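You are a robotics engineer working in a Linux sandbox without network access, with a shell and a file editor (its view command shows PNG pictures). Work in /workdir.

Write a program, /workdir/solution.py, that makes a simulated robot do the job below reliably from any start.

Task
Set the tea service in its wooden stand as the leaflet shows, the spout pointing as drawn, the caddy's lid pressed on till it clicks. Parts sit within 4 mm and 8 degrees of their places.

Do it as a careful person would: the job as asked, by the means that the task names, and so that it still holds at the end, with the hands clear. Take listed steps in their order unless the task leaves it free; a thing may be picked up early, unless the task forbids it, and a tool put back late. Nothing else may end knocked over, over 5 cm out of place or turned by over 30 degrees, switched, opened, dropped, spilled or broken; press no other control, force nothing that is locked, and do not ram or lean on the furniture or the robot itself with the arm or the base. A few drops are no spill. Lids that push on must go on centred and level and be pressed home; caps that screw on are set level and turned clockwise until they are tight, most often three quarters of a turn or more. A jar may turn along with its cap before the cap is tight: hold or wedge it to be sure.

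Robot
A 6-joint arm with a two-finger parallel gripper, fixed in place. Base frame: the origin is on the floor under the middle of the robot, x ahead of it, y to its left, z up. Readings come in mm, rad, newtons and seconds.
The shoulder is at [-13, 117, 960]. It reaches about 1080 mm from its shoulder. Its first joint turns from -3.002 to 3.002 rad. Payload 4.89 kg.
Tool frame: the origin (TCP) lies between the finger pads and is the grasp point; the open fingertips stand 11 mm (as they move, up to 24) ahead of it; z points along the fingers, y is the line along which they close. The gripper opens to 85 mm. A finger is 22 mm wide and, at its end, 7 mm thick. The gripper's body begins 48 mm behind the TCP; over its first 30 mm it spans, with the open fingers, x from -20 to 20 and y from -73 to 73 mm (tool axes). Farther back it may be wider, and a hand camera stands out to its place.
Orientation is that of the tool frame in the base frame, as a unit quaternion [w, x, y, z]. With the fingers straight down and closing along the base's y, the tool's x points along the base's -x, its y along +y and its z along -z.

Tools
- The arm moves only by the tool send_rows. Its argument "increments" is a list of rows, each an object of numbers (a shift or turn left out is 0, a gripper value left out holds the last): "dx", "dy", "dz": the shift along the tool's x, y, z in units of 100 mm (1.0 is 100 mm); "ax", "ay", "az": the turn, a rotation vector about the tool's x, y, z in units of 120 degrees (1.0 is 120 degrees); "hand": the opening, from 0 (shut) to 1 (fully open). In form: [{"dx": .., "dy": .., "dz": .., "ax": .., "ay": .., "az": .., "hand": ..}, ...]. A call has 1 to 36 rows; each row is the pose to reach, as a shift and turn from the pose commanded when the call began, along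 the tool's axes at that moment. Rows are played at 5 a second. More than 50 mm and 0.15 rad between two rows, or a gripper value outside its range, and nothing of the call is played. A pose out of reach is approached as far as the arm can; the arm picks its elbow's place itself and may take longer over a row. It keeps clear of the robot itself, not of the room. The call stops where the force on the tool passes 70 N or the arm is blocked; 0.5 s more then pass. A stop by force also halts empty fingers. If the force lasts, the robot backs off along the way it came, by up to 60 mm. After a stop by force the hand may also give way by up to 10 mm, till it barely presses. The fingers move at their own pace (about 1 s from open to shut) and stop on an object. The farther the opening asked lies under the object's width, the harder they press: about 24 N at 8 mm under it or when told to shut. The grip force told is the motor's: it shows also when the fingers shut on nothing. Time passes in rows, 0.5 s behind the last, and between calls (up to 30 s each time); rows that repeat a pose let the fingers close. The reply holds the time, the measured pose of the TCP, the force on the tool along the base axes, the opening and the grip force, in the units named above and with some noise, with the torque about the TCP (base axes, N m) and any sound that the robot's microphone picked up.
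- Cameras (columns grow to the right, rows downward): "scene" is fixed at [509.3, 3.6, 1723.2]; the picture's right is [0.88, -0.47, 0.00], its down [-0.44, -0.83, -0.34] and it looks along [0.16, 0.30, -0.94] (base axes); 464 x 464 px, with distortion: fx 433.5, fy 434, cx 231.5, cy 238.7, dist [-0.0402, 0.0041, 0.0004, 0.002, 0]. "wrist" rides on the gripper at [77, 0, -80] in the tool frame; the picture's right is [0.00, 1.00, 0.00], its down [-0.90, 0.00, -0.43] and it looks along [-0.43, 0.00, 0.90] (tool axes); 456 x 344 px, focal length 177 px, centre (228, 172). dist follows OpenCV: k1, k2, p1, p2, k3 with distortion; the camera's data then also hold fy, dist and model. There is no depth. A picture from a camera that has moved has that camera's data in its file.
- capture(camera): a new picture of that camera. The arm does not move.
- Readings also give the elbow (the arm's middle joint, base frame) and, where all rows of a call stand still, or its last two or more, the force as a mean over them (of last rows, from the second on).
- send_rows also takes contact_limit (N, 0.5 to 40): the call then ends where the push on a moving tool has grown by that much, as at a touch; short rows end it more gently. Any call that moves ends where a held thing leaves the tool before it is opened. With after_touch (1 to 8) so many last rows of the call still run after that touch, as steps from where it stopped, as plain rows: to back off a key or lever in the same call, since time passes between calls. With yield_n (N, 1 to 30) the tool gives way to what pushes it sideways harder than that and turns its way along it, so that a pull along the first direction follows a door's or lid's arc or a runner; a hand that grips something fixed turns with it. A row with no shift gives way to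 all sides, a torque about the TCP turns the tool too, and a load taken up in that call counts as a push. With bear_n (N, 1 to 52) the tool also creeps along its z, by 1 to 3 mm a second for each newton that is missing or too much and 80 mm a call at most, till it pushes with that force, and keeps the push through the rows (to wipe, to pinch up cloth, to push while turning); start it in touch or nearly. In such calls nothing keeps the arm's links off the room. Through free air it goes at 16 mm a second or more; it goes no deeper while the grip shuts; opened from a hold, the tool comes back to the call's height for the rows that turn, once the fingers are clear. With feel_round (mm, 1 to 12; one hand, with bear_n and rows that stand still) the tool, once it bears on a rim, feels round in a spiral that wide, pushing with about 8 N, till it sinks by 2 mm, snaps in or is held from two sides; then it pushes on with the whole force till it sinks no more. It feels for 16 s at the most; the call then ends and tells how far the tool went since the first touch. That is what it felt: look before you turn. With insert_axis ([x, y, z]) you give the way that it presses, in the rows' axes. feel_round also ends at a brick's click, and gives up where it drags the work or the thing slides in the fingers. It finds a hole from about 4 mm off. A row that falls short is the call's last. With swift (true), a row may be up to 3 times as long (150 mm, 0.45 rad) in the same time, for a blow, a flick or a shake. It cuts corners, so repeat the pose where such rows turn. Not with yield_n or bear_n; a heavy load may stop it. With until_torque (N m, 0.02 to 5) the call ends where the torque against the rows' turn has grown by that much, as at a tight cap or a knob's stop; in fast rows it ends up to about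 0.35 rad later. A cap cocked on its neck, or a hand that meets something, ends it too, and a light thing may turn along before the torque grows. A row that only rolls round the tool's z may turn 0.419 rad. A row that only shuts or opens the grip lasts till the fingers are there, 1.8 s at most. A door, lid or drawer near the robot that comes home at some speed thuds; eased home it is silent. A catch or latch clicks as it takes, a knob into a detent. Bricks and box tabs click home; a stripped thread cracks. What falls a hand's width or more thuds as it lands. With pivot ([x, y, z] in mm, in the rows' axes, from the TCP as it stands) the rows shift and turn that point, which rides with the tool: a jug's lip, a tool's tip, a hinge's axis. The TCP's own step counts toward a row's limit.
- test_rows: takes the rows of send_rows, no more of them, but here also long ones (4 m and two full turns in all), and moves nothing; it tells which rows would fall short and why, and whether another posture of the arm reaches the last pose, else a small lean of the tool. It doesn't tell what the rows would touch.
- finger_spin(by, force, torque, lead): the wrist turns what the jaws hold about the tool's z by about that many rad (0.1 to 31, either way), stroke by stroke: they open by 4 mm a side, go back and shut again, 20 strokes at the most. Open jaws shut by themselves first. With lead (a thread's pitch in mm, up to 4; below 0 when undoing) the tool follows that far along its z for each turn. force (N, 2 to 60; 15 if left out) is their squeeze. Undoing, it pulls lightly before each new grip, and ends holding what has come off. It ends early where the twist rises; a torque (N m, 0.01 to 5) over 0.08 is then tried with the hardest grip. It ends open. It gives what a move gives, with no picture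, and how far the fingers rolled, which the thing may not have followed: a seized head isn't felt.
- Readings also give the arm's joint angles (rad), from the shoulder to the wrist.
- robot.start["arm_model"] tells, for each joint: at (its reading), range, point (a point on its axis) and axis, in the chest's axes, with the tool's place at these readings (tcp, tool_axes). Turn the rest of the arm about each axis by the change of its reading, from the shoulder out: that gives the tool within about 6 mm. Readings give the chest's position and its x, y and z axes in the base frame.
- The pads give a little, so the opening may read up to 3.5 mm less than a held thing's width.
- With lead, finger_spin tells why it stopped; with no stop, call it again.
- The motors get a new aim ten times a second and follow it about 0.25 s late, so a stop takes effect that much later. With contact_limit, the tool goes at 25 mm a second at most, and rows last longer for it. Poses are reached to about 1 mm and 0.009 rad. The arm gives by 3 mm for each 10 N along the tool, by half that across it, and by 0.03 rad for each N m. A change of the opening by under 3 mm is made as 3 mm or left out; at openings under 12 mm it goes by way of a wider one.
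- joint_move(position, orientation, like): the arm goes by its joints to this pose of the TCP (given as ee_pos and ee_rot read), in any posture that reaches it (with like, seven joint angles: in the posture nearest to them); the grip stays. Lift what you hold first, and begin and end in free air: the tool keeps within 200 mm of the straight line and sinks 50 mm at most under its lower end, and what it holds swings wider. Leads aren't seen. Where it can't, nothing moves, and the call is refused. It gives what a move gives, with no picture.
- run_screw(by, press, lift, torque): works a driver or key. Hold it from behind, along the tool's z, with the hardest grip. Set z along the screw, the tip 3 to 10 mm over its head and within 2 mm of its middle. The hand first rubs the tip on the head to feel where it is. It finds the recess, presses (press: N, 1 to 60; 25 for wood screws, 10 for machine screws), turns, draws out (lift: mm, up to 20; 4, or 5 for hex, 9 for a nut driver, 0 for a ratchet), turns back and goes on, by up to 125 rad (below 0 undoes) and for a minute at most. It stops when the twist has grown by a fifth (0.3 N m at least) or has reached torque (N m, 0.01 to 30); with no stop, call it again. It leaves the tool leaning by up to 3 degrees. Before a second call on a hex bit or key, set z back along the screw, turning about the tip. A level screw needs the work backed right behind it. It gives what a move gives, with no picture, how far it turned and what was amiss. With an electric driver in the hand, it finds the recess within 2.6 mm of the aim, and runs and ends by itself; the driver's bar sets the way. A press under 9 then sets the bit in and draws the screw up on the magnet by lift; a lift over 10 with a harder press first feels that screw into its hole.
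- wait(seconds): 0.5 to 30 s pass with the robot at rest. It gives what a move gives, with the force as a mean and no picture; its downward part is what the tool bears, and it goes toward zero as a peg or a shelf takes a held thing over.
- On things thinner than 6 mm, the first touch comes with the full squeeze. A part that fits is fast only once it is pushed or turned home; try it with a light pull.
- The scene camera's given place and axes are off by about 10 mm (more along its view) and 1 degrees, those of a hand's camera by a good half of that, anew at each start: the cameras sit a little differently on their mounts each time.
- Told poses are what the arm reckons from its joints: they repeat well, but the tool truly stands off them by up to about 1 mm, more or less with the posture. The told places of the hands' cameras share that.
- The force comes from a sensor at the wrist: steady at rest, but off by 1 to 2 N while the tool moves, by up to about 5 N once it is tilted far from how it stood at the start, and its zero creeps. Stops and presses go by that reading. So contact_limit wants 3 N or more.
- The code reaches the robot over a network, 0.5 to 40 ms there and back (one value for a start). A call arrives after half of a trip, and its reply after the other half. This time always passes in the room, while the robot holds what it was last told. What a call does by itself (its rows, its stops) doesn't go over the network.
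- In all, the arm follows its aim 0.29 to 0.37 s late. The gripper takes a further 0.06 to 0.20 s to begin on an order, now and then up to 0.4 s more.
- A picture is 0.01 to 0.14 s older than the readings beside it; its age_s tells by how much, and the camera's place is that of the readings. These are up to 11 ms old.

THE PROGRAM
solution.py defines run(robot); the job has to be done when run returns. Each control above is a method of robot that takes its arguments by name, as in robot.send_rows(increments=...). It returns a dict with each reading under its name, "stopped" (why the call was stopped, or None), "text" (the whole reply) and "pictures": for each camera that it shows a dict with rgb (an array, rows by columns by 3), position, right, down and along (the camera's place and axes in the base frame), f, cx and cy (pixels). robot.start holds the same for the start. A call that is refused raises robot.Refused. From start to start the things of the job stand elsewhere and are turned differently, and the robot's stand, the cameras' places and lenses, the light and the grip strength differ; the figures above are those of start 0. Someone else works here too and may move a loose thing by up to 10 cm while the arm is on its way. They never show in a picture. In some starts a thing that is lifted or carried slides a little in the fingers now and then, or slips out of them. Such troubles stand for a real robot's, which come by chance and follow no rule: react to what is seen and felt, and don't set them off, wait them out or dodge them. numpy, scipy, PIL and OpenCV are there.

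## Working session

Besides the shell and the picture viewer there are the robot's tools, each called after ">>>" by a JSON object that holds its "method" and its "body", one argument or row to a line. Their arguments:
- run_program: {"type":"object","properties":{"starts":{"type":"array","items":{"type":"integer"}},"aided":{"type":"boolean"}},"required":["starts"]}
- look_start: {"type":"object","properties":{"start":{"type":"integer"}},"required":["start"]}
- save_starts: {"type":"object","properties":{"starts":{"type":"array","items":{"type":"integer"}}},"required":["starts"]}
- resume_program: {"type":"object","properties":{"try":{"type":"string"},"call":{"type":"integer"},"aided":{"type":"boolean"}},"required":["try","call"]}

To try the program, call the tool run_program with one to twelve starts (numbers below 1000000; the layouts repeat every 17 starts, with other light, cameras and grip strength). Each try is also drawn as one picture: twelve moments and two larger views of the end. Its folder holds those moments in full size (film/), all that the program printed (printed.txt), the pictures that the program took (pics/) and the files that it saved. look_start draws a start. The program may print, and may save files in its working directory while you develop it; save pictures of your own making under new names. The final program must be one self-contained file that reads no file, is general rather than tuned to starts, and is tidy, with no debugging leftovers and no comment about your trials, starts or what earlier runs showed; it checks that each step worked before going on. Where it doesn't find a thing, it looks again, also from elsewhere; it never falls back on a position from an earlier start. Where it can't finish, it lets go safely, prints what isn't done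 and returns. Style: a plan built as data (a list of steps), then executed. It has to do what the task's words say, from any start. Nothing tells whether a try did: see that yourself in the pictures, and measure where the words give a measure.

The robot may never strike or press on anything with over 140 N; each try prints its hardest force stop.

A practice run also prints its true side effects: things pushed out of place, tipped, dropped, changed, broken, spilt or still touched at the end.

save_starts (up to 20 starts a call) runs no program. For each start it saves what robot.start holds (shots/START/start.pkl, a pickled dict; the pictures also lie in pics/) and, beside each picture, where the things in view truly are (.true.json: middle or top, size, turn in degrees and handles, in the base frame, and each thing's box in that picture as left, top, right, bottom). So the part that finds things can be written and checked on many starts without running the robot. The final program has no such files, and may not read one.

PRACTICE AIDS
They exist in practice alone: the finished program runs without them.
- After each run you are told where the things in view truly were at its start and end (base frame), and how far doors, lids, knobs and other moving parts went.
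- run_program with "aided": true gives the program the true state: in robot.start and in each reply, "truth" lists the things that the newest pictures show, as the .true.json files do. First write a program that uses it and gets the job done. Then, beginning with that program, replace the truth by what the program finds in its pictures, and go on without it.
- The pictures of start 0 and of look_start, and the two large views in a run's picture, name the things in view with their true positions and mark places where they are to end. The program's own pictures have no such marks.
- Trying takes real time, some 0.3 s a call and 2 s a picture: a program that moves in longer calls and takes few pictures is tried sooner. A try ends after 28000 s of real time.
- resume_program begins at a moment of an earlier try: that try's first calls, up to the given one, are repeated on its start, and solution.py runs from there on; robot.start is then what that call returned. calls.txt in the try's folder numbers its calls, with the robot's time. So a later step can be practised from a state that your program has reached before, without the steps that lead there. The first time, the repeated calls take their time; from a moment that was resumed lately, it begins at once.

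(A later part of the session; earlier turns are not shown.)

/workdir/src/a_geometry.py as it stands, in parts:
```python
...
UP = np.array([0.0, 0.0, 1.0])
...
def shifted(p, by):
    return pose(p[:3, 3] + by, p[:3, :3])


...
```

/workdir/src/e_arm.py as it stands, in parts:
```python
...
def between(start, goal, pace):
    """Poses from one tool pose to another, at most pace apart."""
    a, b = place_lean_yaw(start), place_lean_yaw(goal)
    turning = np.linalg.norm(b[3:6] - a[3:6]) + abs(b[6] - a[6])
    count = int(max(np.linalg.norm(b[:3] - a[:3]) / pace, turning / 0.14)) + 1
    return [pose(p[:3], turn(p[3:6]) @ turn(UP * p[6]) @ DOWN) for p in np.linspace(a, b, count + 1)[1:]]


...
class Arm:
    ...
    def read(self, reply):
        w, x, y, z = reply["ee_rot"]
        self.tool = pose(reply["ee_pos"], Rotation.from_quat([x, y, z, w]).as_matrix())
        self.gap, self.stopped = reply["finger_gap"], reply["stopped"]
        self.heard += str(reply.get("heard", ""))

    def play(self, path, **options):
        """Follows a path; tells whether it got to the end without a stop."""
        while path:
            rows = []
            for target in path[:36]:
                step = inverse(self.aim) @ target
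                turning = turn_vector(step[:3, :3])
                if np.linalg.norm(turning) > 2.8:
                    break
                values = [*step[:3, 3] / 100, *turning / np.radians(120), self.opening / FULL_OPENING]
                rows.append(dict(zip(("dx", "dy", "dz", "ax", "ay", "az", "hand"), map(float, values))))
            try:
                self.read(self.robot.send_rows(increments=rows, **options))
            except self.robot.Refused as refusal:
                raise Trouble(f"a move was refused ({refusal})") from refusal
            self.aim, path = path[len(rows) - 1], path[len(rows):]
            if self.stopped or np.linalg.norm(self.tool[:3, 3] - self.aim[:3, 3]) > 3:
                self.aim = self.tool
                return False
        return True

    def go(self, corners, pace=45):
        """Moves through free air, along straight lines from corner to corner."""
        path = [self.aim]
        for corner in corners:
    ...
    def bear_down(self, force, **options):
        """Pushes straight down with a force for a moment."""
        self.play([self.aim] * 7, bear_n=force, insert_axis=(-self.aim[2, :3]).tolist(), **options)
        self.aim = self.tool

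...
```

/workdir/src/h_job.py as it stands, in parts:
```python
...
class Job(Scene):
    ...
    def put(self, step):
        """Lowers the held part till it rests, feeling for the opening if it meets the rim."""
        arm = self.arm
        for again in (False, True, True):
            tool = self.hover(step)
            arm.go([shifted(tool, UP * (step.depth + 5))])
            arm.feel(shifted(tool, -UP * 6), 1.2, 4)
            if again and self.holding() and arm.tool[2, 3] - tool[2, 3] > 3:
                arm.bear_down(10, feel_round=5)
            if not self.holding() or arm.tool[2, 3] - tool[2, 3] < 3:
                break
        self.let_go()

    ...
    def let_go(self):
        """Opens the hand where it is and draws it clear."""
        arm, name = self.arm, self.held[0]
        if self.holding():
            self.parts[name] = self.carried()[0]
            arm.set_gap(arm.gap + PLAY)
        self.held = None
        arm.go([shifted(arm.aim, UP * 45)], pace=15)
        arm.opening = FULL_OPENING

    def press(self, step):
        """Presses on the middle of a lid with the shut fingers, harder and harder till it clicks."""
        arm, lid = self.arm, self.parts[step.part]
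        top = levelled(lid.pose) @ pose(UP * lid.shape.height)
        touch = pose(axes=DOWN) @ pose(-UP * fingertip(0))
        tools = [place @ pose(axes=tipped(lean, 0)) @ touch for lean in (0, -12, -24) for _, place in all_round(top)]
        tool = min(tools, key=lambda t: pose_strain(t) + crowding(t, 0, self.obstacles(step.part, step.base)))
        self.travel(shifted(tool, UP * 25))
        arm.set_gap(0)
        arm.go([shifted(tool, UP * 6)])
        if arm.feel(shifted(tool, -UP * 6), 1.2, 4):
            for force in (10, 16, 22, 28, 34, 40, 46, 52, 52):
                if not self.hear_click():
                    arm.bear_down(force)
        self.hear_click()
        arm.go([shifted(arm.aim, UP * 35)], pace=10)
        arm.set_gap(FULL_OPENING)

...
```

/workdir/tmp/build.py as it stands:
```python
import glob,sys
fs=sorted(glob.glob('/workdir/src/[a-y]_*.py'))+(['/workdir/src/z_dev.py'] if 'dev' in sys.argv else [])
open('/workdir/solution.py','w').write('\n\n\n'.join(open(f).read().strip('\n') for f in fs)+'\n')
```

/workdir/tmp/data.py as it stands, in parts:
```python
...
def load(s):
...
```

```bash
cd /workdir && python - <<'E'
p='src/e_arm.py'; s=open(p).read()
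s=s.replace('''        self.aim = self.tool

    def set_gap''','''        self.aim = self.tool

    def rise(self, by):
        """Goes straight up from a touch; the arm's give may leave it somewhat short."""
        self.play(between(self.aim, shifted(self.aim, UP * by), 12))

    def set_gap''')
open(p,'w').write(s)
p='src/h_job.py'; s=open(p).read()
s=s.replace("arm.go([shifted(arm.aim, UP * 35)], pace=10)","arm.rise(50)").replace("arm.go([shifted(arm.aim, UP * 45)], pace=15)","arm.rise(45)")
s=s.replace('''                arm.bear_down(10, feel_round=5)
''','''                arm.bear_down(10, feel_round=5)
                arm.rise(3)
''')
open(p,'w').write(s)
E
cat > tmp/chk.py <<'E'
import sys,glob,pickle,numpy as np,re
P={'clay teapot':[(-66,33,27)],'teapot lid':[(-66,33,60)],'tea pitcher':[(36,36,31)],'tea strainer':[(36,36,57)],'tea caddy':[(103.1,36,31)],'caddy lid':[(103.1,36,64)],'small tea cup':[(x,-50,19) for x in(-102,-34,34,102)]}
def check(T):
    S=[t for t in T if 'stand' in t['name']][-1]; a=np.radians(S['yaw']); R=np.array([[np.cos(a),-np.sin(a),0],[np.sin(a),np.cos(a),0],[0,0,1]])
    bad=[];worst=0
    for n,ps in P.items():
        for p in ps:
            C=[t for t in T if t['name']==n]
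            if not C: bad.append(n+' unseen'); continue
            t=min(C,key=lambda t:np.linalg.norm(R.T@(np.array(t['centre'])-S['centre'])-p))
            e=R.T@(np.array(t['centre'])-S['centre'])-p; worst=max(worst,np.linalg.norm(e))
            y=(t['yaw']-S['yaw']+180)%360-180 if n=='clay teapot' else 0
            if np.linalg.norm(e)>3.2 or t.get('tilt',0)>3 or abs(y)>4 or n=='caddy lid' and e[2]>.5: bad.append('%s %s tilt %s yaw %d'%(n,e.round(1),t.get('tilt'),y))
    return 'OK' if not bad else 'BAD %s'%bad, round(worst,1)
if __name__=='__main__':
  for d in sorted(glob.glob('/workdir/runs/%s_*'%sys.argv[1]),key=lambda d:int(d.split('start')[-1])):
    txt=open(d+'/printed.txt').read(); res=''
    try:
        L=pickle.load(open(d+'/log.pkl','rb')); T=[t for k,kw,r in [l for l in L if l[0]=='capture'][-3:] for t in r.get('truth',[])]
        if T: res=check(T)
    except FileNotFoundError: pass
    print('==',d.split('/')[-1],res,*re.findall(r'calls \d+.*',txt),'snap@',*re.findall(r"#\d+ (\{.*?\}) .*'snap'",txt))
    for l in txt.splitlines():
        if l.strip() and (l.startswith('!') or not l.startswith(('#',' ','calls','The tea'))) and 'snap' not in l and not re.match(r'! #2\d search cpu \d+ missing \[\]',l): print('  ',l[:int(sys.argv[2]) if len(sys.argv)>2 else 190])
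E
python tmp/chk.py 009; python tmp/build.py dev
```

```text
== 009_start1 ('OK', np.float64(1.0)) calls 236 pics 78 robot time 454.2 cpu 99 snap@ {'bear_n': 28}
   caddy lid: the arm was stopped on its way (out of reach)
== 009_start2 ('OK', np.float64(1.4)) calls 237 pics 78 robot time 460.2 cpu 98 snap@ {'bear_n': 22}
   caddy lid: the arm was stopped on its way (out of reach)
== 009_start3 ('OK', np.float64(1.4)) calls 237 pics 79 robot time 455.6 cpu 96 snap@ {'bear_n': 22}
   caddy lid: the arm was stopped on its way (out of reach)
   ! SLID #183   in hand gap 44.4 moved [-0.1 -0.  -2.5] turn [-0.1  0.1  0. ] c0.66 e0.78 err [ 0.1  0.6 -0.8] truetilt 1
== 009_start4 ('OK', np.float64(1.3)) calls 234 pics 78 robot time 441.6 cpu 95 snap@ {'bear_n': 16}
   caddy lid: the arm was stopped on its way (out of reach)
```

>>> {"method": "run_program", "body": {
  "starts": [5,6,7,8,9,10,11,12,13,14,15,16],
  "aided": true
}}

```text
start 5: the program ran to its end; ended at 445 s after 231 calls; force stops 0; side effects: none; picture: runs/010_start5/film.png
truly, at the start (base frame, mm): wooden tea stand middle [818.0, 70.0, 760.0], turned -88.0 degrees; clay teapot middle [858.0, 320.0, 771.0], turned -167.0 degrees; tea pitcher middle [602.0, -188.0, 772.0], turned 173.0 degrees; tea caddy middle [868.0, -162.0, 775.0], turned 39.0 degrees; small tea cup middle [564.0, 228.0, 756.0], turned -84.0 degrees; small tea cup middle [616.0, 333.0, 763.0], turned -124.0 degrees; small tea cup middle [742.0, 316.0, 763.0], turned -163.0 degrees; small tea cup middle [753.0, -127.0, 763.0], turned 23.0 degrees; teapot lid middle [665.0, 20.0, 758.0], turned -88.0 degrees; tea strainer middle [683.0, 102.0, 758.0], turned -70.0 degrees; caddy lid middle [635.0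, -53.0, 753.0], turned 89.0 degrees; tea things board middle [763.0, 68.0, 739.0], turned -88.0 degrees
truly, at the end (base frame, mm): wooden tea stand middle [818.0, 70.0, 760.0], turned -88.0 degrees; clay teapot middle [850.0, 138.0, 787.0], turned -87.0 degrees; tea pitcher middle [855.0, 36.0, 791.0], turned 149.0 degrees; tea caddy middle [859.0, -30.0, 791.0], turned 13.0 degrees; small tea cup middle [770.0, 36.0, 779.0], turned 147.0 degrees; small tea cup middle [765.0, 171.0, 779.0], turned -138.0 degrees; small tea cup middle [767.0, 103.0, 779.0], turned 171.0 degrees; small tea cup middle [772.0, -33.0, 779.0], turned 45.0 degrees; teapot lid middle [849.0, 139.0, 820.0], turned -89.0 degrees; tea strainer middle [855.0, 37.0, 817.0], turned -72.0 degrees; caddy lid middle [859.0, -30.0, 824.0], turned 84.0 degrees; tea things board middle [763.0, 68.0, 739.0], turned -88.0 degrees; tea service leaflet middle [1111.0, 69.0, 868.0], turned -89.0 degrees

start 6: the program ran to its end; ended at 494 s after 259 calls; force stops 0; side effects: none; picture: runs/010_start6/film.png
truly, at the start (base frame, mm): wooden tea stand middle [757.0, 324.0, 760.0], turned -86.0 degrees; clay teapot middle [835.0, 565.0, 771.0], turned -84.0 degrees; tea pitcher middle [733.0, 115.0, 775.0], turned 106.0 degrees; tea caddy middle [851.0, 135.0, 775.0], turned -171.0 degrees; small tea cup middle [673.0, 539.0, 763.0], turned -86.0 degrees; small tea cup middle [583.0, 572.0, 763.0], turned -124.0 degrees; small tea cup middle [568.0, 433.0, 763.0], turned 5.0 degrees; small tea cup middle [599.0, 44.0, 763.0], turned -9.0 degrees; teapot lid middle [629.0, 226.0, 758.0], turned -97.0 degrees; tea strainer middle [548.0, 349.0, 758.0], turned 110.0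 degrees; caddy lid middle [633.0, 150.0, 753.0], turned -174.0 degrees
truly, at the end (base frame, mm): wooden tea stand middle [757.0, 324.0, 760.0], turned -86.0 degrees; clay teapot middle [787.0, 393.0, 787.0], turned -86.0 degrees; tea pitcher middle [796.0, 290.0, 791.0], turned 123.0 degrees; tea caddy middle [801.0, 224.0, 791.0], turned -136.0 degrees; small tea cup middle [705.0, 354.0, 779.0], turned -95.0 degrees; small tea cup middle [700.0, 423.0, 779.0], turned -135.0 degrees; small tea cup middle [709.0, 286.0, 779.0], turned 5.0 degrees; small tea cup middle [714.0, 220.0, 779.0], turned 9.0 degrees; teapot lid middle [786.0, 392.0, 820.0], turned -96.0 degrees; tea strainer middle [795.0, 290.0, 817.0], turned 116.0 degrees; caddy lid middle [801.0, 224.0, 824.0], turned -157.0 degrees; tea things board middle [702.0, 320.0, 739.0], turned -86.0 degrees; tea service leaflet middle [1056.0, 361.0, 868.0], turned -92.0 degrees

start 7: the program ran to its end; ended at 893 s after 541 calls; force stops 0; side effects: none; picture: runs/010_start7/film.png
truly, at the start (base frame, mm): wooden tea stand middle [776.0, 287.0, 760.0], turned -89.0 degrees; clay teapot middle [841.0, 521.0, 771.0], turned -109.0 degrees; tea pitcher middle [590.0, -9.0, 775.0], turned -108.0 degrees; tea caddy middle [816.0, 51.0, 775.0], turned -156.0 degrees; small tea cup middle [677.0, 523.0, 763.0], turned -162.0 degrees; small tea cup middle [545.0, 538.0, 759.0], turned 38.0 degrees; small tea cup middle [577.0, 447.0, 763.0], turned 90.0 degrees; small tea cup middle [581.0, 75.0, 763.0], turned 71.0 degrees; teapot lid middle [555.0, 247.0, 755.0], turned 83.0 degrees; tea strainer middle [628.0, 357.0, 758.0], turned -80.0 degrees; caddy lid middle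 [717.0, 22.0, 753.0], turned -89.0 degrees
truly, at the end (base frame, mm): wooden tea stand middle [776.0, 287.0, 760.0], turned -89.0 degrees; clay teapot middle [807.0, 354.0, 787.0], turned -88.0 degrees; tea pitcher middle [813.0, 253.0, 791.0], turned -122.0 degrees; tea caddy middle [815.0, 185.0, 791.0], turned 163.0 degrees; small tea cup middle [726.0, 321.0, 779.0], turned 172.0 degrees; small tea cup middle [723.0, 388.0, 779.0], turned 37.0 degrees; small tea cup middle [726.0, 252.0, 779.0], turned 97.0 degrees; small tea cup middle [727.0, 185.0, 779.0], turned 83.0 degrees; tea strainer middle [813.0, 253.0, 817.0], turned -82.0 degrees; caddy lid middle [815.0, 185.0, 824.0], turned -103.0 degrees; tea things board middle [721.0, 286.0, 739.0], turned -89.0 degrees; tea service leaflet middle [1027.0, 314.0, 868.0], turned -87.0 degrees

start 8: the program ran to its end; ended at 481 s after 253 calls; force stops 0; side effects: none; picture: runs/010_start8/film.png
truly, at the start (base frame, mm): wooden tea stand middle [759.0, 307.0, 760.0], turned -96.0 degrees; clay teapot middle [826.0, 592.0, 771.0], turned -58.0 degrees; tea pitcher middle [705.0, 105.0, 775.0], turned -90.0 degrees; tea caddy middle [793.0, 95.0, 775.0], turned 147.0 degrees; small tea cup middle [607.0, 564.0, 763.0], turned -102.0 degrees; small tea cup middle [551.0, 645.0, 759.0], turned 4.0 degrees; small tea cup middle [717.0, 525.0, 763.0], turned -98.0 degrees; small tea cup middle [633.0, 66.0, 763.0], turned -26.0 degrees; teapot lid middle [551.0, 76.0, 758.0], turned 125.0 degrees; tea strainer middle [578.0, 396.0, 758.0], turned -137.0 degrees; caddy lid middle [573.0, 177.0, 753.0], turned -137.0 degrees
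truly, at the end (base frame, mm): wooden tea stand middle [759.0, 307.0, 760.0], turned -96.0 degrees; clay teapot middle [798.0, 369.0, 787.0], turned -95.0 degrees; tea pitcher middle [791.0, 268.0, 791.0], turned -74.0 degrees; tea caddy middle [783.0, 201.0, 791.0], turned -179.0 degrees; small tea cup middle [713.0, 347.0, 779.0], turned -98.0 degrees; small tea cup middle [722.0, 413.0, 779.0], turned -26.0 degrees; small tea cup middle [706.0, 279.0, 779.0], turned -99.0 degrees; small tea cup middle [698.0, 212.0, 779.0], turned -18.0 degrees; teapot lid middle [798.0, 369.0, 820.0], turned 135.0 degrees; tea strainer middle [791.0, 268.0, 817.0], turned -142.0 degrees; caddy lid middle [783.0, 201.0, 824.0], turned -127.0 degrees; tea things board middle [700.0, 330.0, 739.0], turned -90.0 degrees; tea service leaflet middle [1037.0, 263.0, 868.0], turned -82.0 degrees

start 9: the program ran to its end; ended at 549 s after 262 calls; force stops 0; side effects: none; picture: runs/010_start9/film.png
truly, at the start (base frame, mm): wooden tea stand middle [799.0, 212.0, 760.0], turned 87.0 degrees; clay teapot middle [780.0, 459.0, 771.0], turned -90.0 degrees; tea pitcher middle [621.0, 64.0, 775.0], turned -168.0 degrees; tea caddy middle [779.0, -14.0, 775.0], turned 88.0 degrees; small tea cup middle [854.0, 525.0, 763.0], turned -171.0 degrees; small tea cup middle [509.0, 471.0, 756.0], turned -92.0 degrees; small tea cup middle [618.0, 348.0, 763.0], turned -90.0 degrees; small tea cup middle [629.0, -34.0, 763.0], turned -50.0 degrees; teapot lid middle [551.0, 156.0, 758.0], turned 122.0 degrees; tea strainer middle [600.0, 280.0, 758.0], turned -90.0 degrees; caddy lid middle [666.0, 157.0, 753.0], turned 83.0 degrees; tea things board middle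 [700.0, 230.0, 739.0], turned -90.0 degrees
truly, at the end (base frame, mm): wooden tea stand middle [799.0, 212.0, 760.0], turned 87.0 degrees; clay teapot middle [763.0, 147.0, 787.0], turned 87.0 degrees; tea pitcher middle [765.0, 250.0, 791.0], turned -150.0 degrees; tea caddy middle [769.0, 316.0, 791.0], turned 131.0 degrees; small tea cup middle [855.0, 311.0, 779.0], turned -118.0 degrees; small tea cup middle [851.0, 242.0, 779.0], turned -172.0 degrees; small tea cup middle [847.0, 174.0, 779.0], turned -91.0 degrees; small tea cup middle [844.0, 108.0, 779.0], turned -39.0 degrees; teapot lid middle [763.0, 146.0, 820.0], turned 116.0 degrees; tea strainer middle [765.0, 249.0, 817.0], turned -105.0 degrees; caddy lid middle [769.0, 316.0, 824.0], turned 101.0 degrees; tea things board middle [700.0, 230.0, 739.0], turned -90.0 degrees; tea service leaflet middle [1043.0, 313.0, 868.0], turned -101.0 degrees

start 10: the program ran to its end; ended at 495 s after 258 calls; force stops 0; side effects: none; picture: runs/010_start10/film.png
truly, at the start (base frame, mm): wooden tea stand middle [755.0, 330.0, 760.0], turned -90.0 degrees; clay teapot middle [840.0, 560.0, 771.0], turned 121.0 degrees; tea pitcher middle [872.0, 108.0, 771.0], turned 107.0 degrees; tea caddy middle [781.0, 139.0, 775.0], turned -62.0 degrees; small tea cup middle [655.0, 560.0, 763.0], turned 15.0 degrees; small tea cup middle [575.0, 590.0, 763.0], turned 148.0 degrees; small tea cup middle [584.0, 515.0, 763.0], turned -89.0 degrees; small tea cup middle [534.0, 24.0, 759.0], turned 18.0 degrees; teapot lid middle [600.0, 285.0, 758.0], turned -90.0 degrees; tea strainer middle [575.0, 388.0, 758.0], turned 143.0 degrees; caddy lid middle [683.0, 113.0, 753.0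], turned -142.0 degrees
truly, at the end (base frame, mm): wooden tea stand middle [755.0, 330.0, 760.0], turned -90.0 degrees; clay teapot middle [787.0, 396.0, 787.0], turned -91.0 degrees; tea pitcher middle [792.0, 294.0, 791.0], turned 79.0 degrees; tea caddy middle [791.0, 227.0, 791.0], turned -17.0 degrees; small tea cup middle [705.0, 364.0, 779.0], turned 14.0 degrees; small tea cup middle [705.0, 432.0, 779.0], turned 136.0 degrees; small tea cup middle [706.0, 295.0, 779.0], turned -87.0 degrees; teapot lid middle [787.0, 395.0, 820.0], turned -94.0 degrees; tea strainer middle [792.0, 294.0, 817.0], turned 142.0 degrees; caddy lid middle [791.0, 227.0, 824.0], turned -122.0 degrees; tea things board middle [700.0, 330.0, 739.0], turned -90.0 degrees

start 11: the program ran to its end; ended at 497 s after 257 calls; force stops 0; side effects: none; picture: runs/010_start11/film.png
truly, at the start (base frame, mm): wooden tea stand middle [705.0, 230.0, 760.0], turned -90.0 degrees; clay teapot middle [773.0, 470.0, 771.0], turned 88.0 degrees; tea pitcher middle [646.0, -42.0, 775.0], turned -125.0 degrees; tea caddy middle [751.0, -22.0, 775.0], turned -108.0 degrees; small tea cup middle [619.0, 481.0, 763.0], turned 115.0 degrees; small tea cup middle [506.0, 478.0, 763.0], turned -5.0 degrees; small tea cup middle [570.0, 355.0, 763.0], turned 148.0 degrees; small tea cup middle [483.0, 11.0, 759.0], turned -104.0 degrees; teapot lid middle [514.0, 179.0, 758.0], turned -14.0 degrees; tea strainer middle [517.0, 270.0, 758.0], turned 157.0 degrees; caddy lid middle [563.0, 0.0, 753.0], turned -8.0 degrees; tea things board middle [650.0, 230.0, 739.0], turned -90.0 degrees
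truly, at the end (base frame, mm): wooden tea stand middle [705.0, 230.0, 760.0], turned -90.0 degrees; clay teapot middle [739.0, 295.0, 787.0], turned -90.0 degrees; tea pitcher middle [742.0, 194.0, 791.0], turned -131.0 degrees; tea caddy middle [742.0, 128.0, 791.0], turned -142.0 degrees; small tea cup middle [656.0, 333.0, 779.0], turned 103.0 degrees; small tea cup middle [655.0, 264.0, 779.0], turned -3.0 degrees; small tea cup middle [655.0, 196.0, 779.0], turned 159.0 degrees; small tea cup middle [655.0, 128.0, 779.0], turned 157.0 degrees; teapot lid middle [738.0, 295.0, 820.0], turned 0.0 degrees; tea strainer middle [742.0, 194.0, 817.0], turned 156.0 degrees; caddy lid middle [742.0, 128.0, 824.0], turned -25.0 degrees; tea things board middle [650.0, 230.0, 739.0], turned -90.0 degrees; tea service leaflet middle [1006.0, 208.0, 868.0], turned -88.0 degrees

start 12: the program ran to its end; ended at 493 s after 254 calls; force stops 0; side effects: none; picture: runs/010_start12/film.png
truly, at the start (base frame, mm): wooden tea stand middle [755.0, 330.0, 760.0], turned -90.0 degrees; clay teapot middle [843.0, 610.0, 771.0], turned -118.0 degrees; tea pitcher middle [699.0, 74.0, 775.0], turned -110.0 degrees; tea caddy middle [845.0, 94.0, 775.0], turned 40.0 degrees; small tea cup middle [741.0, 541.0, 763.0], turned 106.0 degrees; small tea cup middle [509.0, 609.0, 756.0], turned 100.0 degrees; small tea cup middle [571.0, 513.0, 763.0], turned 58.0 degrees; small tea cup middle [556.0, 72.0, 763.0], turned -91.0 degrees; teapot lid middle [600.0, 285.0, 758.0], turned -90.0 degrees; tea strainer middle [590.0, 367.0, 758.0], turned -9.0 degrees; caddy lid middle [565.0, 207.0, 753.0], turned 28.0 degrees; tea things board middle [700.0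, 330.0, 739.0], turned -90.0 degrees
truly, at the end (base frame, mm): wooden tea stand middle [755.0, 330.0, 760.0], turned -90.0 degrees; clay teapot middle [789.0, 396.0, 787.0], turned -90.0 degrees; tea pitcher middle [791.0, 294.0, 791.0], turned -93.0 degrees; tea caddy middle [791.0, 227.0, 791.0], turned 74.0 degrees; small tea cup middle [705.0, 364.0, 779.0], turned 104.0 degrees; small tea cup middle [705.0, 432.0, 779.0], turned -116.0 degrees; small tea cup middle [705.0, 294.0, 779.0], turned 56.0 degrees; teapot lid middle [788.0, 396.0, 820.0], turned -91.0 degrees; tea strainer middle [792.0, 294.0, 817.0], turned -6.0 degrees; caddy lid middle [791.0, 227.0, 824.0], turned 51.0 degrees; tea things board middle [700.0, 330.0, 739.0], turned -90.0 degrees; tea service leaflet middle [1065.0, 363.0, 868.0], turned -93.0 degrees

start 13: the program ran to its end; ended at 459 s after 230 calls; force stops 0; side effects: none; picture: runs/010_start13/film.png
truly, at the start (base frame, mm): wooden tea stand middle [825.0, 210.0, 760.0], turned 99.0 degrees; clay teapot middle [908.0, 478.0, 771.0], turned 164.0 degrees; tea pitcher middle [626.0, 32.0, 775.0], turned 174.0 degrees; tea caddy middle [886.0, 9.0, 775.0], turned -57.0 degrees; small tea cup middle [788.0, 402.0, 763.0], turned 92.0 degrees; small tea cup middle [615.0, 485.0, 763.0], turned -15.0 degrees; small tea cup middle [671.0, 375.0, 763.0], turned 88.0 degrees; small tea cup middle [589.0, -39.0, 759.0], turned -165.0 degrees; teapot lid middle [662.0, 187.0, 758.0], turned -122.0 degrees; tea strainer middle [582.0, 316.0, 755.0], turned -165.0 degrees; caddy lid middle [619.0, 105.0, 753.0], turned 62.0 degrees
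truly, at the end (base frame, mm): wooden tea stand middle [825.0, 210.0, 760.0], turned 99.0 degrees; clay teapot middle [803.0, 140.0, 787.0], turned 99.0 degrees; tea pitcher middle [783.0, 240.0, 791.0], turned 174.0 degrees; tea caddy middle [774.0, 307.0, 791.0], turned -86.0 degrees; small tea cup middle [869.0, 251.0, 779.0], turned 90.0 degrees; small tea cup middle [858.0, 318.0, 779.0], turned -4.0 degrees; small tea cup middle [879.0, 184.0, 779.0], turned 102.0 degrees; small tea cup middle [890.0, 117.0, 779.0], turned -159.0 degrees; teapot lid middle [803.0, 139.0, 820.0], turned -123.0 degrees; tea strainer middle [782.0, 240.0, 817.0], turned 170.0 degrees; caddy lid middle [774.0, 307.0, 824.0], turned 48.0 degrees; tea things board middle [762.0, 200.0, 739.0], turned -91.0 degrees; tea service leaflet middle [1092.0, 120.0, 868.0], turned -86.0 degrees

start 14: the program ran to its end; ended at 981 s after 624 calls; force stops 0; side effects: none; picture: runs/010_start14/film.png
truly, at the start (base frame, mm): wooden tea stand middle [705.0, 330.0, 760.0], turned -90.0 degrees; clay teapot middle [796.0, 642.0, 768.0], turned -36.0 degrees; tea pitcher middle [481.0, 135.0, 772.0], turned 50.0 degrees; tea caddy middle [733.0, 74.0, 775.0], turned -89.0 degrees; small tea cup middle [458.0, 594.0, 756.0], turned 111.0 degrees; small tea cup middle [574.0, 568.0, 763.0], turned -173.0 degrees; small tea cup middle [521.0, 488.0, 763.0], turned -160.0 degrees; small tea cup middle [584.0, 82.0, 763.0], turned 46.0 degrees; teapot lid middle [483.0, 272.0, 755.0], turned -70.0 degrees; tea strainer middle [570.0, 380.0, 758.0], turned 108.0 degrees; caddy lid middle [575.0, 163.0, 753.0], turned 26.0 degrees; tea things board middle [650.0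, 330.0, 739.0], turned -90.0 degrees
truly, at the end (base frame, mm): wooden tea stand middle [705.0, 330.0, 760.0], turned -90.0 degrees; clay teapot middle [797.0, 643.0, 768.0], turned -36.0 degrees; tea pitcher middle [742.0, 294.0, 791.0], turned 57.0 degrees; tea caddy middle [741.0, 226.0, 791.0], turned -45.0 degrees; small tea cup middle [654.0, 433.0, 779.0], turned 132.0 degrees; small tea cup middle [655.0, 363.0, 779.0], turned -171.0 degrees; small tea cup middle [656.0, 296.0, 779.0], turned -156.0 degrees; small tea cup middle [655.0, 228.0, 779.0], turned 59.0 degrees; teapot lid middle [482.0, 272.0, 755.0], turned -70.0 degrees; tea strainer middle [743.0, 294.0, 817.0], turned 108.0 degrees; caddy lid middle [741.0, 226.0, 824.0], turned 34.0 degrees; tea things board middle [650.0, 330.0, 739.0], turned -90.0 degrees; tea service leaflet middle [995.0, 265.0, 868.0], turned -102.0 degrees

start 15: the program ran to its end; ended at 523 s after 269 calls; force stops 0; side effects: none; picture: runs/010_start15/film.png
truly, at the start (base frame, mm): wooden tea stand middle [810.0, 337.0, 760.0], turned -91.0 degrees; clay teapot middle [858.0, 582.0, 771.0], turned 102.0 degrees; tea pitcher middle [775.0, 143.0, 775.0], turned 86.0 degrees; tea caddy middle [895.0, 136.0, 775.0], turned -36.0 degrees; small tea cup middle [744.0, 584.0, 763.0], turned 110.0 degrees; small tea cup middle [664.0, 552.0, 763.0], turned -158.0 degrees; small tea cup middle [588.0, 460.0, 759.0], turned -59.0 degrees; small tea cup middle [609.0, 88.0, 763.0], turned -146.0 degrees; teapot lid middle [658.0, 271.0, 758.0], turned -71.0 degrees; tea strainer middle [614.0, 631.0, 758.0], turned 171.0 degrees; caddy lid middle [653.0, 199.0, 753.0], turned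 -91.0 degrees
truly, at the end (base frame, mm): wooden tea stand middle [810.0, 337.0, 760.0], turned -91.0 degrees; clay teapot middle [845.0, 402.0, 787.0], turned -90.0 degrees; tea pitcher middle [846.0, 299.0, 791.0], turned 97.0 degrees; tea caddy middle [844.0, 233.0, 791.0], turned 3.0 degrees; small tea cup middle [763.0, 439.0, 779.0], turned 106.0 degrees; small tea cup middle [762.0, 372.0, 779.0], turned -159.0 degrees; small tea cup middle [759.0, 303.0, 779.0], turned -54.0 degrees; small tea cup middle [759.0, 235.0, 779.0], turned -132.0 degrees; teapot lid middle [845.0, 401.0, 820.0], turned -73.0 degrees; tea strainer middle [845.0, 299.0, 817.0], turned 153.0 degrees; caddy lid middle [844.0, 233.0, 824.0], turned -72.0 degrees; tea things board middle [755.0, 338.0, 739.0], turned -91.0 degrees; tea service leaflet middle [1052.0, 231.0, 868.0], turned -93.0 degrees

start 16: the program ran to its end; ended at 479 s after 230 calls; force stops 0; side effects: none; picture: runs/010_start16/film.png
truly, at the start (base frame, mm): wooden tea stand middle [805.0, 330.0, 760.0], turned -90.0 degrees; clay teapot middle [830.0, 559.0, 771.0], turned -90.0 degrees; tea pitcher middle [828.0, 73.0, 775.0], turned -35.0 degrees; tea caddy middle [681.0, 138.0, 775.0], turned 117.0 degrees; small tea cup middle [681.0, 544.0, 763.0], turned -69.0 degrees; small tea cup middle [560.0, 573.0, 756.0], turned 87.0 degrees; small tea cup middle [598.0, 469.0, 763.0], turned -137.0 degrees; small tea cup middle [560.0, 110.0, 756.0], turned -85.0 degrees; teapot lid middle [663.0, 289.0, 758.0], turned -59.0 degrees; tea strainer middle [597.0, 380.0, 758.0], turned 52.0 degrees; caddy lid middle [598.0, 199.0, 753.0], turned -59.0 degrees
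truly, at the end (base frame, mm): wooden tea stand middle [805.0, 330.0, 760.0], turned -90.0 degrees; clay teapot middle [839.0, 397.0, 787.0], turned -90.0 degrees; tea pitcher middle [841.0, 294.0, 791.0], turned -22.0 degrees; tea caddy middle [841.0, 226.0, 791.0], turned 160.0 degrees; small tea cup middle [755.0, 365.0, 779.0], turned -66.0 degrees; small tea cup middle [756.0, 432.0, 779.0], turned 166.0 degrees; small tea cup middle [755.0, 296.0, 779.0], turned -132.0 degrees; small tea cup middle [756.0, 229.0, 779.0], turned -156.0 degrees; teapot lid middle [838.0, 398.0, 820.0], turned -62.0 degrees; tea strainer middle [840.0, 295.0, 817.0], turned 53.0 degrees; caddy lid middle [841.0, 226.0, 824.0], turned -45.0 degrees; tea things board middle [750.0, 330.0, 739.0], turned -90.0 degrees; tea service leaflet middle [1107.0, 392.0, 868.0], turned -78.0 degrees
```

```bash
cd /workdir; python tmp/chk.py 010
```

```text
== 010_start5 ('OK', np.float64(2.3)) calls 231 pics 76 robot time 444.5 cpu 102 snap@ {'bear_n': 22}
   ! SLID #31   in hand gap 71.3 moved [ 1.6  0.  -1.3] turn [-0.1 -1.2 -0.2] c0.89 e0.75 err [-0.6 -0.3  1.4] truetilt 0
== 010_start6 ('OK', np.float64(1.9)) calls 259 pics 90 robot time 494.1 cpu 116 snap@ {'bear_n': 22}
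   teapot: no grip is free
   teapot: no grip is free
   teapot: no grip is free
   ! UNSURE #188   in hand gap 44.3 moved [-3.5  0.  -1.8] turn [-0.   2.8  0. ] c0.60 e0.52 err [-0.2  0.2 -7.8] truetilt 0
== 010_start7 ("BAD ['teapot lid [ 102.1 -254.7  -65. ] tilt 19 yaw 0']", np.float64(282.0)) calls 541 pics 221 robot time 892.6 cpu 163 snap@ {'bear_n': 22}
   teapot lid: no grip is free
   teapot lid: no grip is free
   teapot lid: no grip is free
   teapot lid: no grip is free
   teapot lid: no grip is free
   teapot lid: no grip is free
   teapot lid: no grip is free
   ! SLID #255   in hand gap 45.5 moved [ 1.3  0.  -1.6] turn [-0.2  8.5  0.7] c0.77 e0.65 err [-1.5 -1.1  0.7] truetilt 7
   cup 3: it has moved
   ! SLID #308   in hand gap 45.5 moved [ 2.5 -0.   2.9] turn [-0.1 10.5  0.3] c0.84 e0.74 err [ 0.  -1.1 -0.4] truetilt 9
   ! SLID #329   in hand gap 45.2 moved [0.5 0.  9.5] turn [-0.  -0.1 -0. ] c0.81 e0.69 err [-0.6 -0.9  1.9] truetilt 2
   !     #345 {} at [727.9, 183.7, 840.2] F [-0.1, 0.0, -0.9] gap 0.4 stopped in row 5: the held thing left the tool; the commanded pose is now the measured one 
   cup 4: the arm was stopped on its way (stopped in row 5: the held thing left the tool; the commanded pose is now the measured one)
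   ! #360 search cpu 4 missing [] mount [ 6.2 -1.2 -0.1]
   teapot lid: no grip is free
   teapot lid: no grip is free
   teapot lid: no grip is free
   teapot lid: no grip is free
   teapot lid: no grip is free
   teapot lid: no grip is free
   teapot lid: no grip is free
   teapot lid: no grip is free
   teapot lid: no grip is free
   teapot lid: no grip is free
   teapot lid: no grip is free
   teapot lid: no grip is free
   teapot lid: no grip is free
   teapot lid: no grip is free
   Not done: teapot lid
== 010_start8 ('OK', np.float64(2.2)) calls 253 pics 87 robot time 480.6 cpu 115 snap@ {'bear_n': 16}
   cup 2: it has moved
   ! #190 search cpu 5 missing [] mount [2.7 1.  2.5]
== 010_start9 ('OK', np.float64(1.9)) calls 262 pics 83 robot time 549.0 cpu 110 snap@ {'bear_n': 28}
   ! SLID #32   in hand gap 71.6 moved [ 1.5 -0.1 -2.3] turn [-0.  -0.4 -0.1] c0.88 e0.78 err [-0.2  1.4  2.2] truetilt 0
   ! UNSURE #215   in hand gap 45.6 moved [ 0.4 -0.  -0. ] turn [ 0.   6.  -0.2] c0.71 e0.57 err [ 1.3  0.4 -0.8] truetilt 9
   ! UNSURE #219   in hand gap 45.6 moved [-0.6 -0.   0.1] turn [ 0.   5.  -0.1] c0.72 e0.53 err [ 1.5  0.  -0.2] truetilt 9
   !     #222 {'bear_n': 10, 'feel_round': 5} at [851.8, 243.2, 808.6] F [-0.1, 0.4, 2.1] gap 45.6 stopped in row 7: it sank and bears again, or is held from two sides; the commanded pose is no
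   ! UNSURE #225   in hand gap 45.6 moved [-0. -0.  0.] turn [ 0.   6.  -0.2] c0.71 e0.54 err [ 1.6  0.3 -0.8] truetilt 8
   !     #228 {'bear_n': 10, 'feel_round': 5} at [849.9, 243.3, 806.5] F [-4.9, -4.3, 10.5] gap 45.6 None {'the tool went since the first touch': [-1.6, 0.0, -1.9]}
   ! SLID #246   in hand gap 44.8 moved [-0.9 -0.  -2. ] turn [-0.   1.5  0.3] c0.86 e0.74 err [ 0.8  0.5 -0.7] truetilt 1
== 010_start10 ('OK', np.float64(1.4)) calls 258 pics 89 robot time 494.8 cpu 116 snap@ {'bear_n': 22}
   caddy: it has moved
   ! #125 search cpu 6 missing [] mount [ 5.9 -5.5  7. ]
== 010_start11 ('OK', np.float64(1.5)) calls 257 pics 88 robot time 497.1 cpu 118 snap@ {'bear_n': 22}
   ! SLID #32   in hand gap 70.8 moved [ 2.1 -0.  -1. ] turn [-0.  -0.7  0.5] c0.89 e0.73 err [-1.   1.9  1.9] truetilt 0
   teapot lid: it has moved
   ! #67 search cpu 5 missing [] mount [ 0.7 -3.4  4.5]
== 010_start12 ('OK', np.float64(2.0)) calls 254 pics 87 robot time 493.2 cpu 114 snap@ {'bear_n': 22}
   teapot lid: it has moved
   ! #64 search cpu 5 missing [] mount [ 2.  -1.4 11.6]
== 010_start13 ('OK', np.float64(1.8)) calls 230 pics 75 robot time 458.9 cpu 107 snap@ {'bear_n': 28}
== 010_start14 ("BAD ['clay teapot [-247.   59.  -19.] tilt 14 yaw 54', 'teapot lid [ 124. -256.  -65.] tilt 18 yaw 0']", np.float64(291.8)) calls 624 pics 280 robot time 981.4 cpu 172 snap@ {'bear_n': 16}
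   teapot: no grip is free
   teapot: no grip is free
   teapot: no grip is free
   teapot: no grip is free
   teapot: no grip is free
   teapot: no grip is free
   teapot: no grip is free
   teapot lid: the teapot is not in its place
   teapot lid: the teapot is not in its place
   teapot lid: the teapot is not in its place
   teapot lid: the teapot is not in its place
   teapot lid: the teapot is not in its place
   teapot lid: the teapot is not in its place
   teapot lid: the teapot is not in its place
   ! SLID #190   in hand gap 58.0 moved [ 0.  -0.1  4.3] turn [-0.  -0.1 -0. ] c0.25 e0.74 err [-0.  -0.2  0.7] truetilt 0
   teapot: no grip is free
   teapot: no grip is free
   teapot: no grip is free
   teapot: no grip is free
   teapot: no grip is free
   teapot: no grip is free
   teapot: no grip is free
   teapot lid: the teapot is not in its place
   teapot lid: the teapot is not in its place
   teapot lid: the teapot is not in its place
   teapot lid: the teapot is not in its place
   teapot lid: the teapot is not in its place
   teapot lid: the teapot is not in its place
   teapot lid: the teapot is not in its place
   teapot: no grip is free
   teapot: no grip is free
   teapot: no grip is free
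   teapot: no grip is free
   teapot: no grip is free
   teapot: no grip is free
   teapot: no grip is free
   teapot lid: the teapot is not in its place
   teapot lid: the teapot is not in its place
   teapot lid: the teapot is not in its place
   teapot lid: the teapot is not in its place
   teapot lid: the teapot is not in its place
   teapot lid: the teapot is not in its place
   teapot lid: the teapot is not in its place
   Not done: teapot, teapot lid
== 010_start15 ('OK', np.float64(1.7)) calls 269 pics 91 robot time 523.2 cpu 120 snap@ {'bear_n': 16}
   cup 1: it has moved
   ! #187 search cpu 5 missing [] mount [-3.  -4.6 -4.9]
== 010_start16 ('OK', np.float64(2.0)) calls 230 pics 75 robot time 479.2 cpu 104 snap@ {'bear_n': 28}
```

```bash
cd /workdir && ls && wc -l src/*.py
```

```text
pics
runs
shots
solution.py
src
start0
tmp
  104 src/a_geometry.py
  205 src/b_shapes.py
  218 src/c_vision.py
  254 src/d_search.py
  124 src/e_arm.py
  129 src/f_planning.py
  159 src/g_scene.py
  239 src/h_job.py
   75 src/z_dev.py
 1507 total
```

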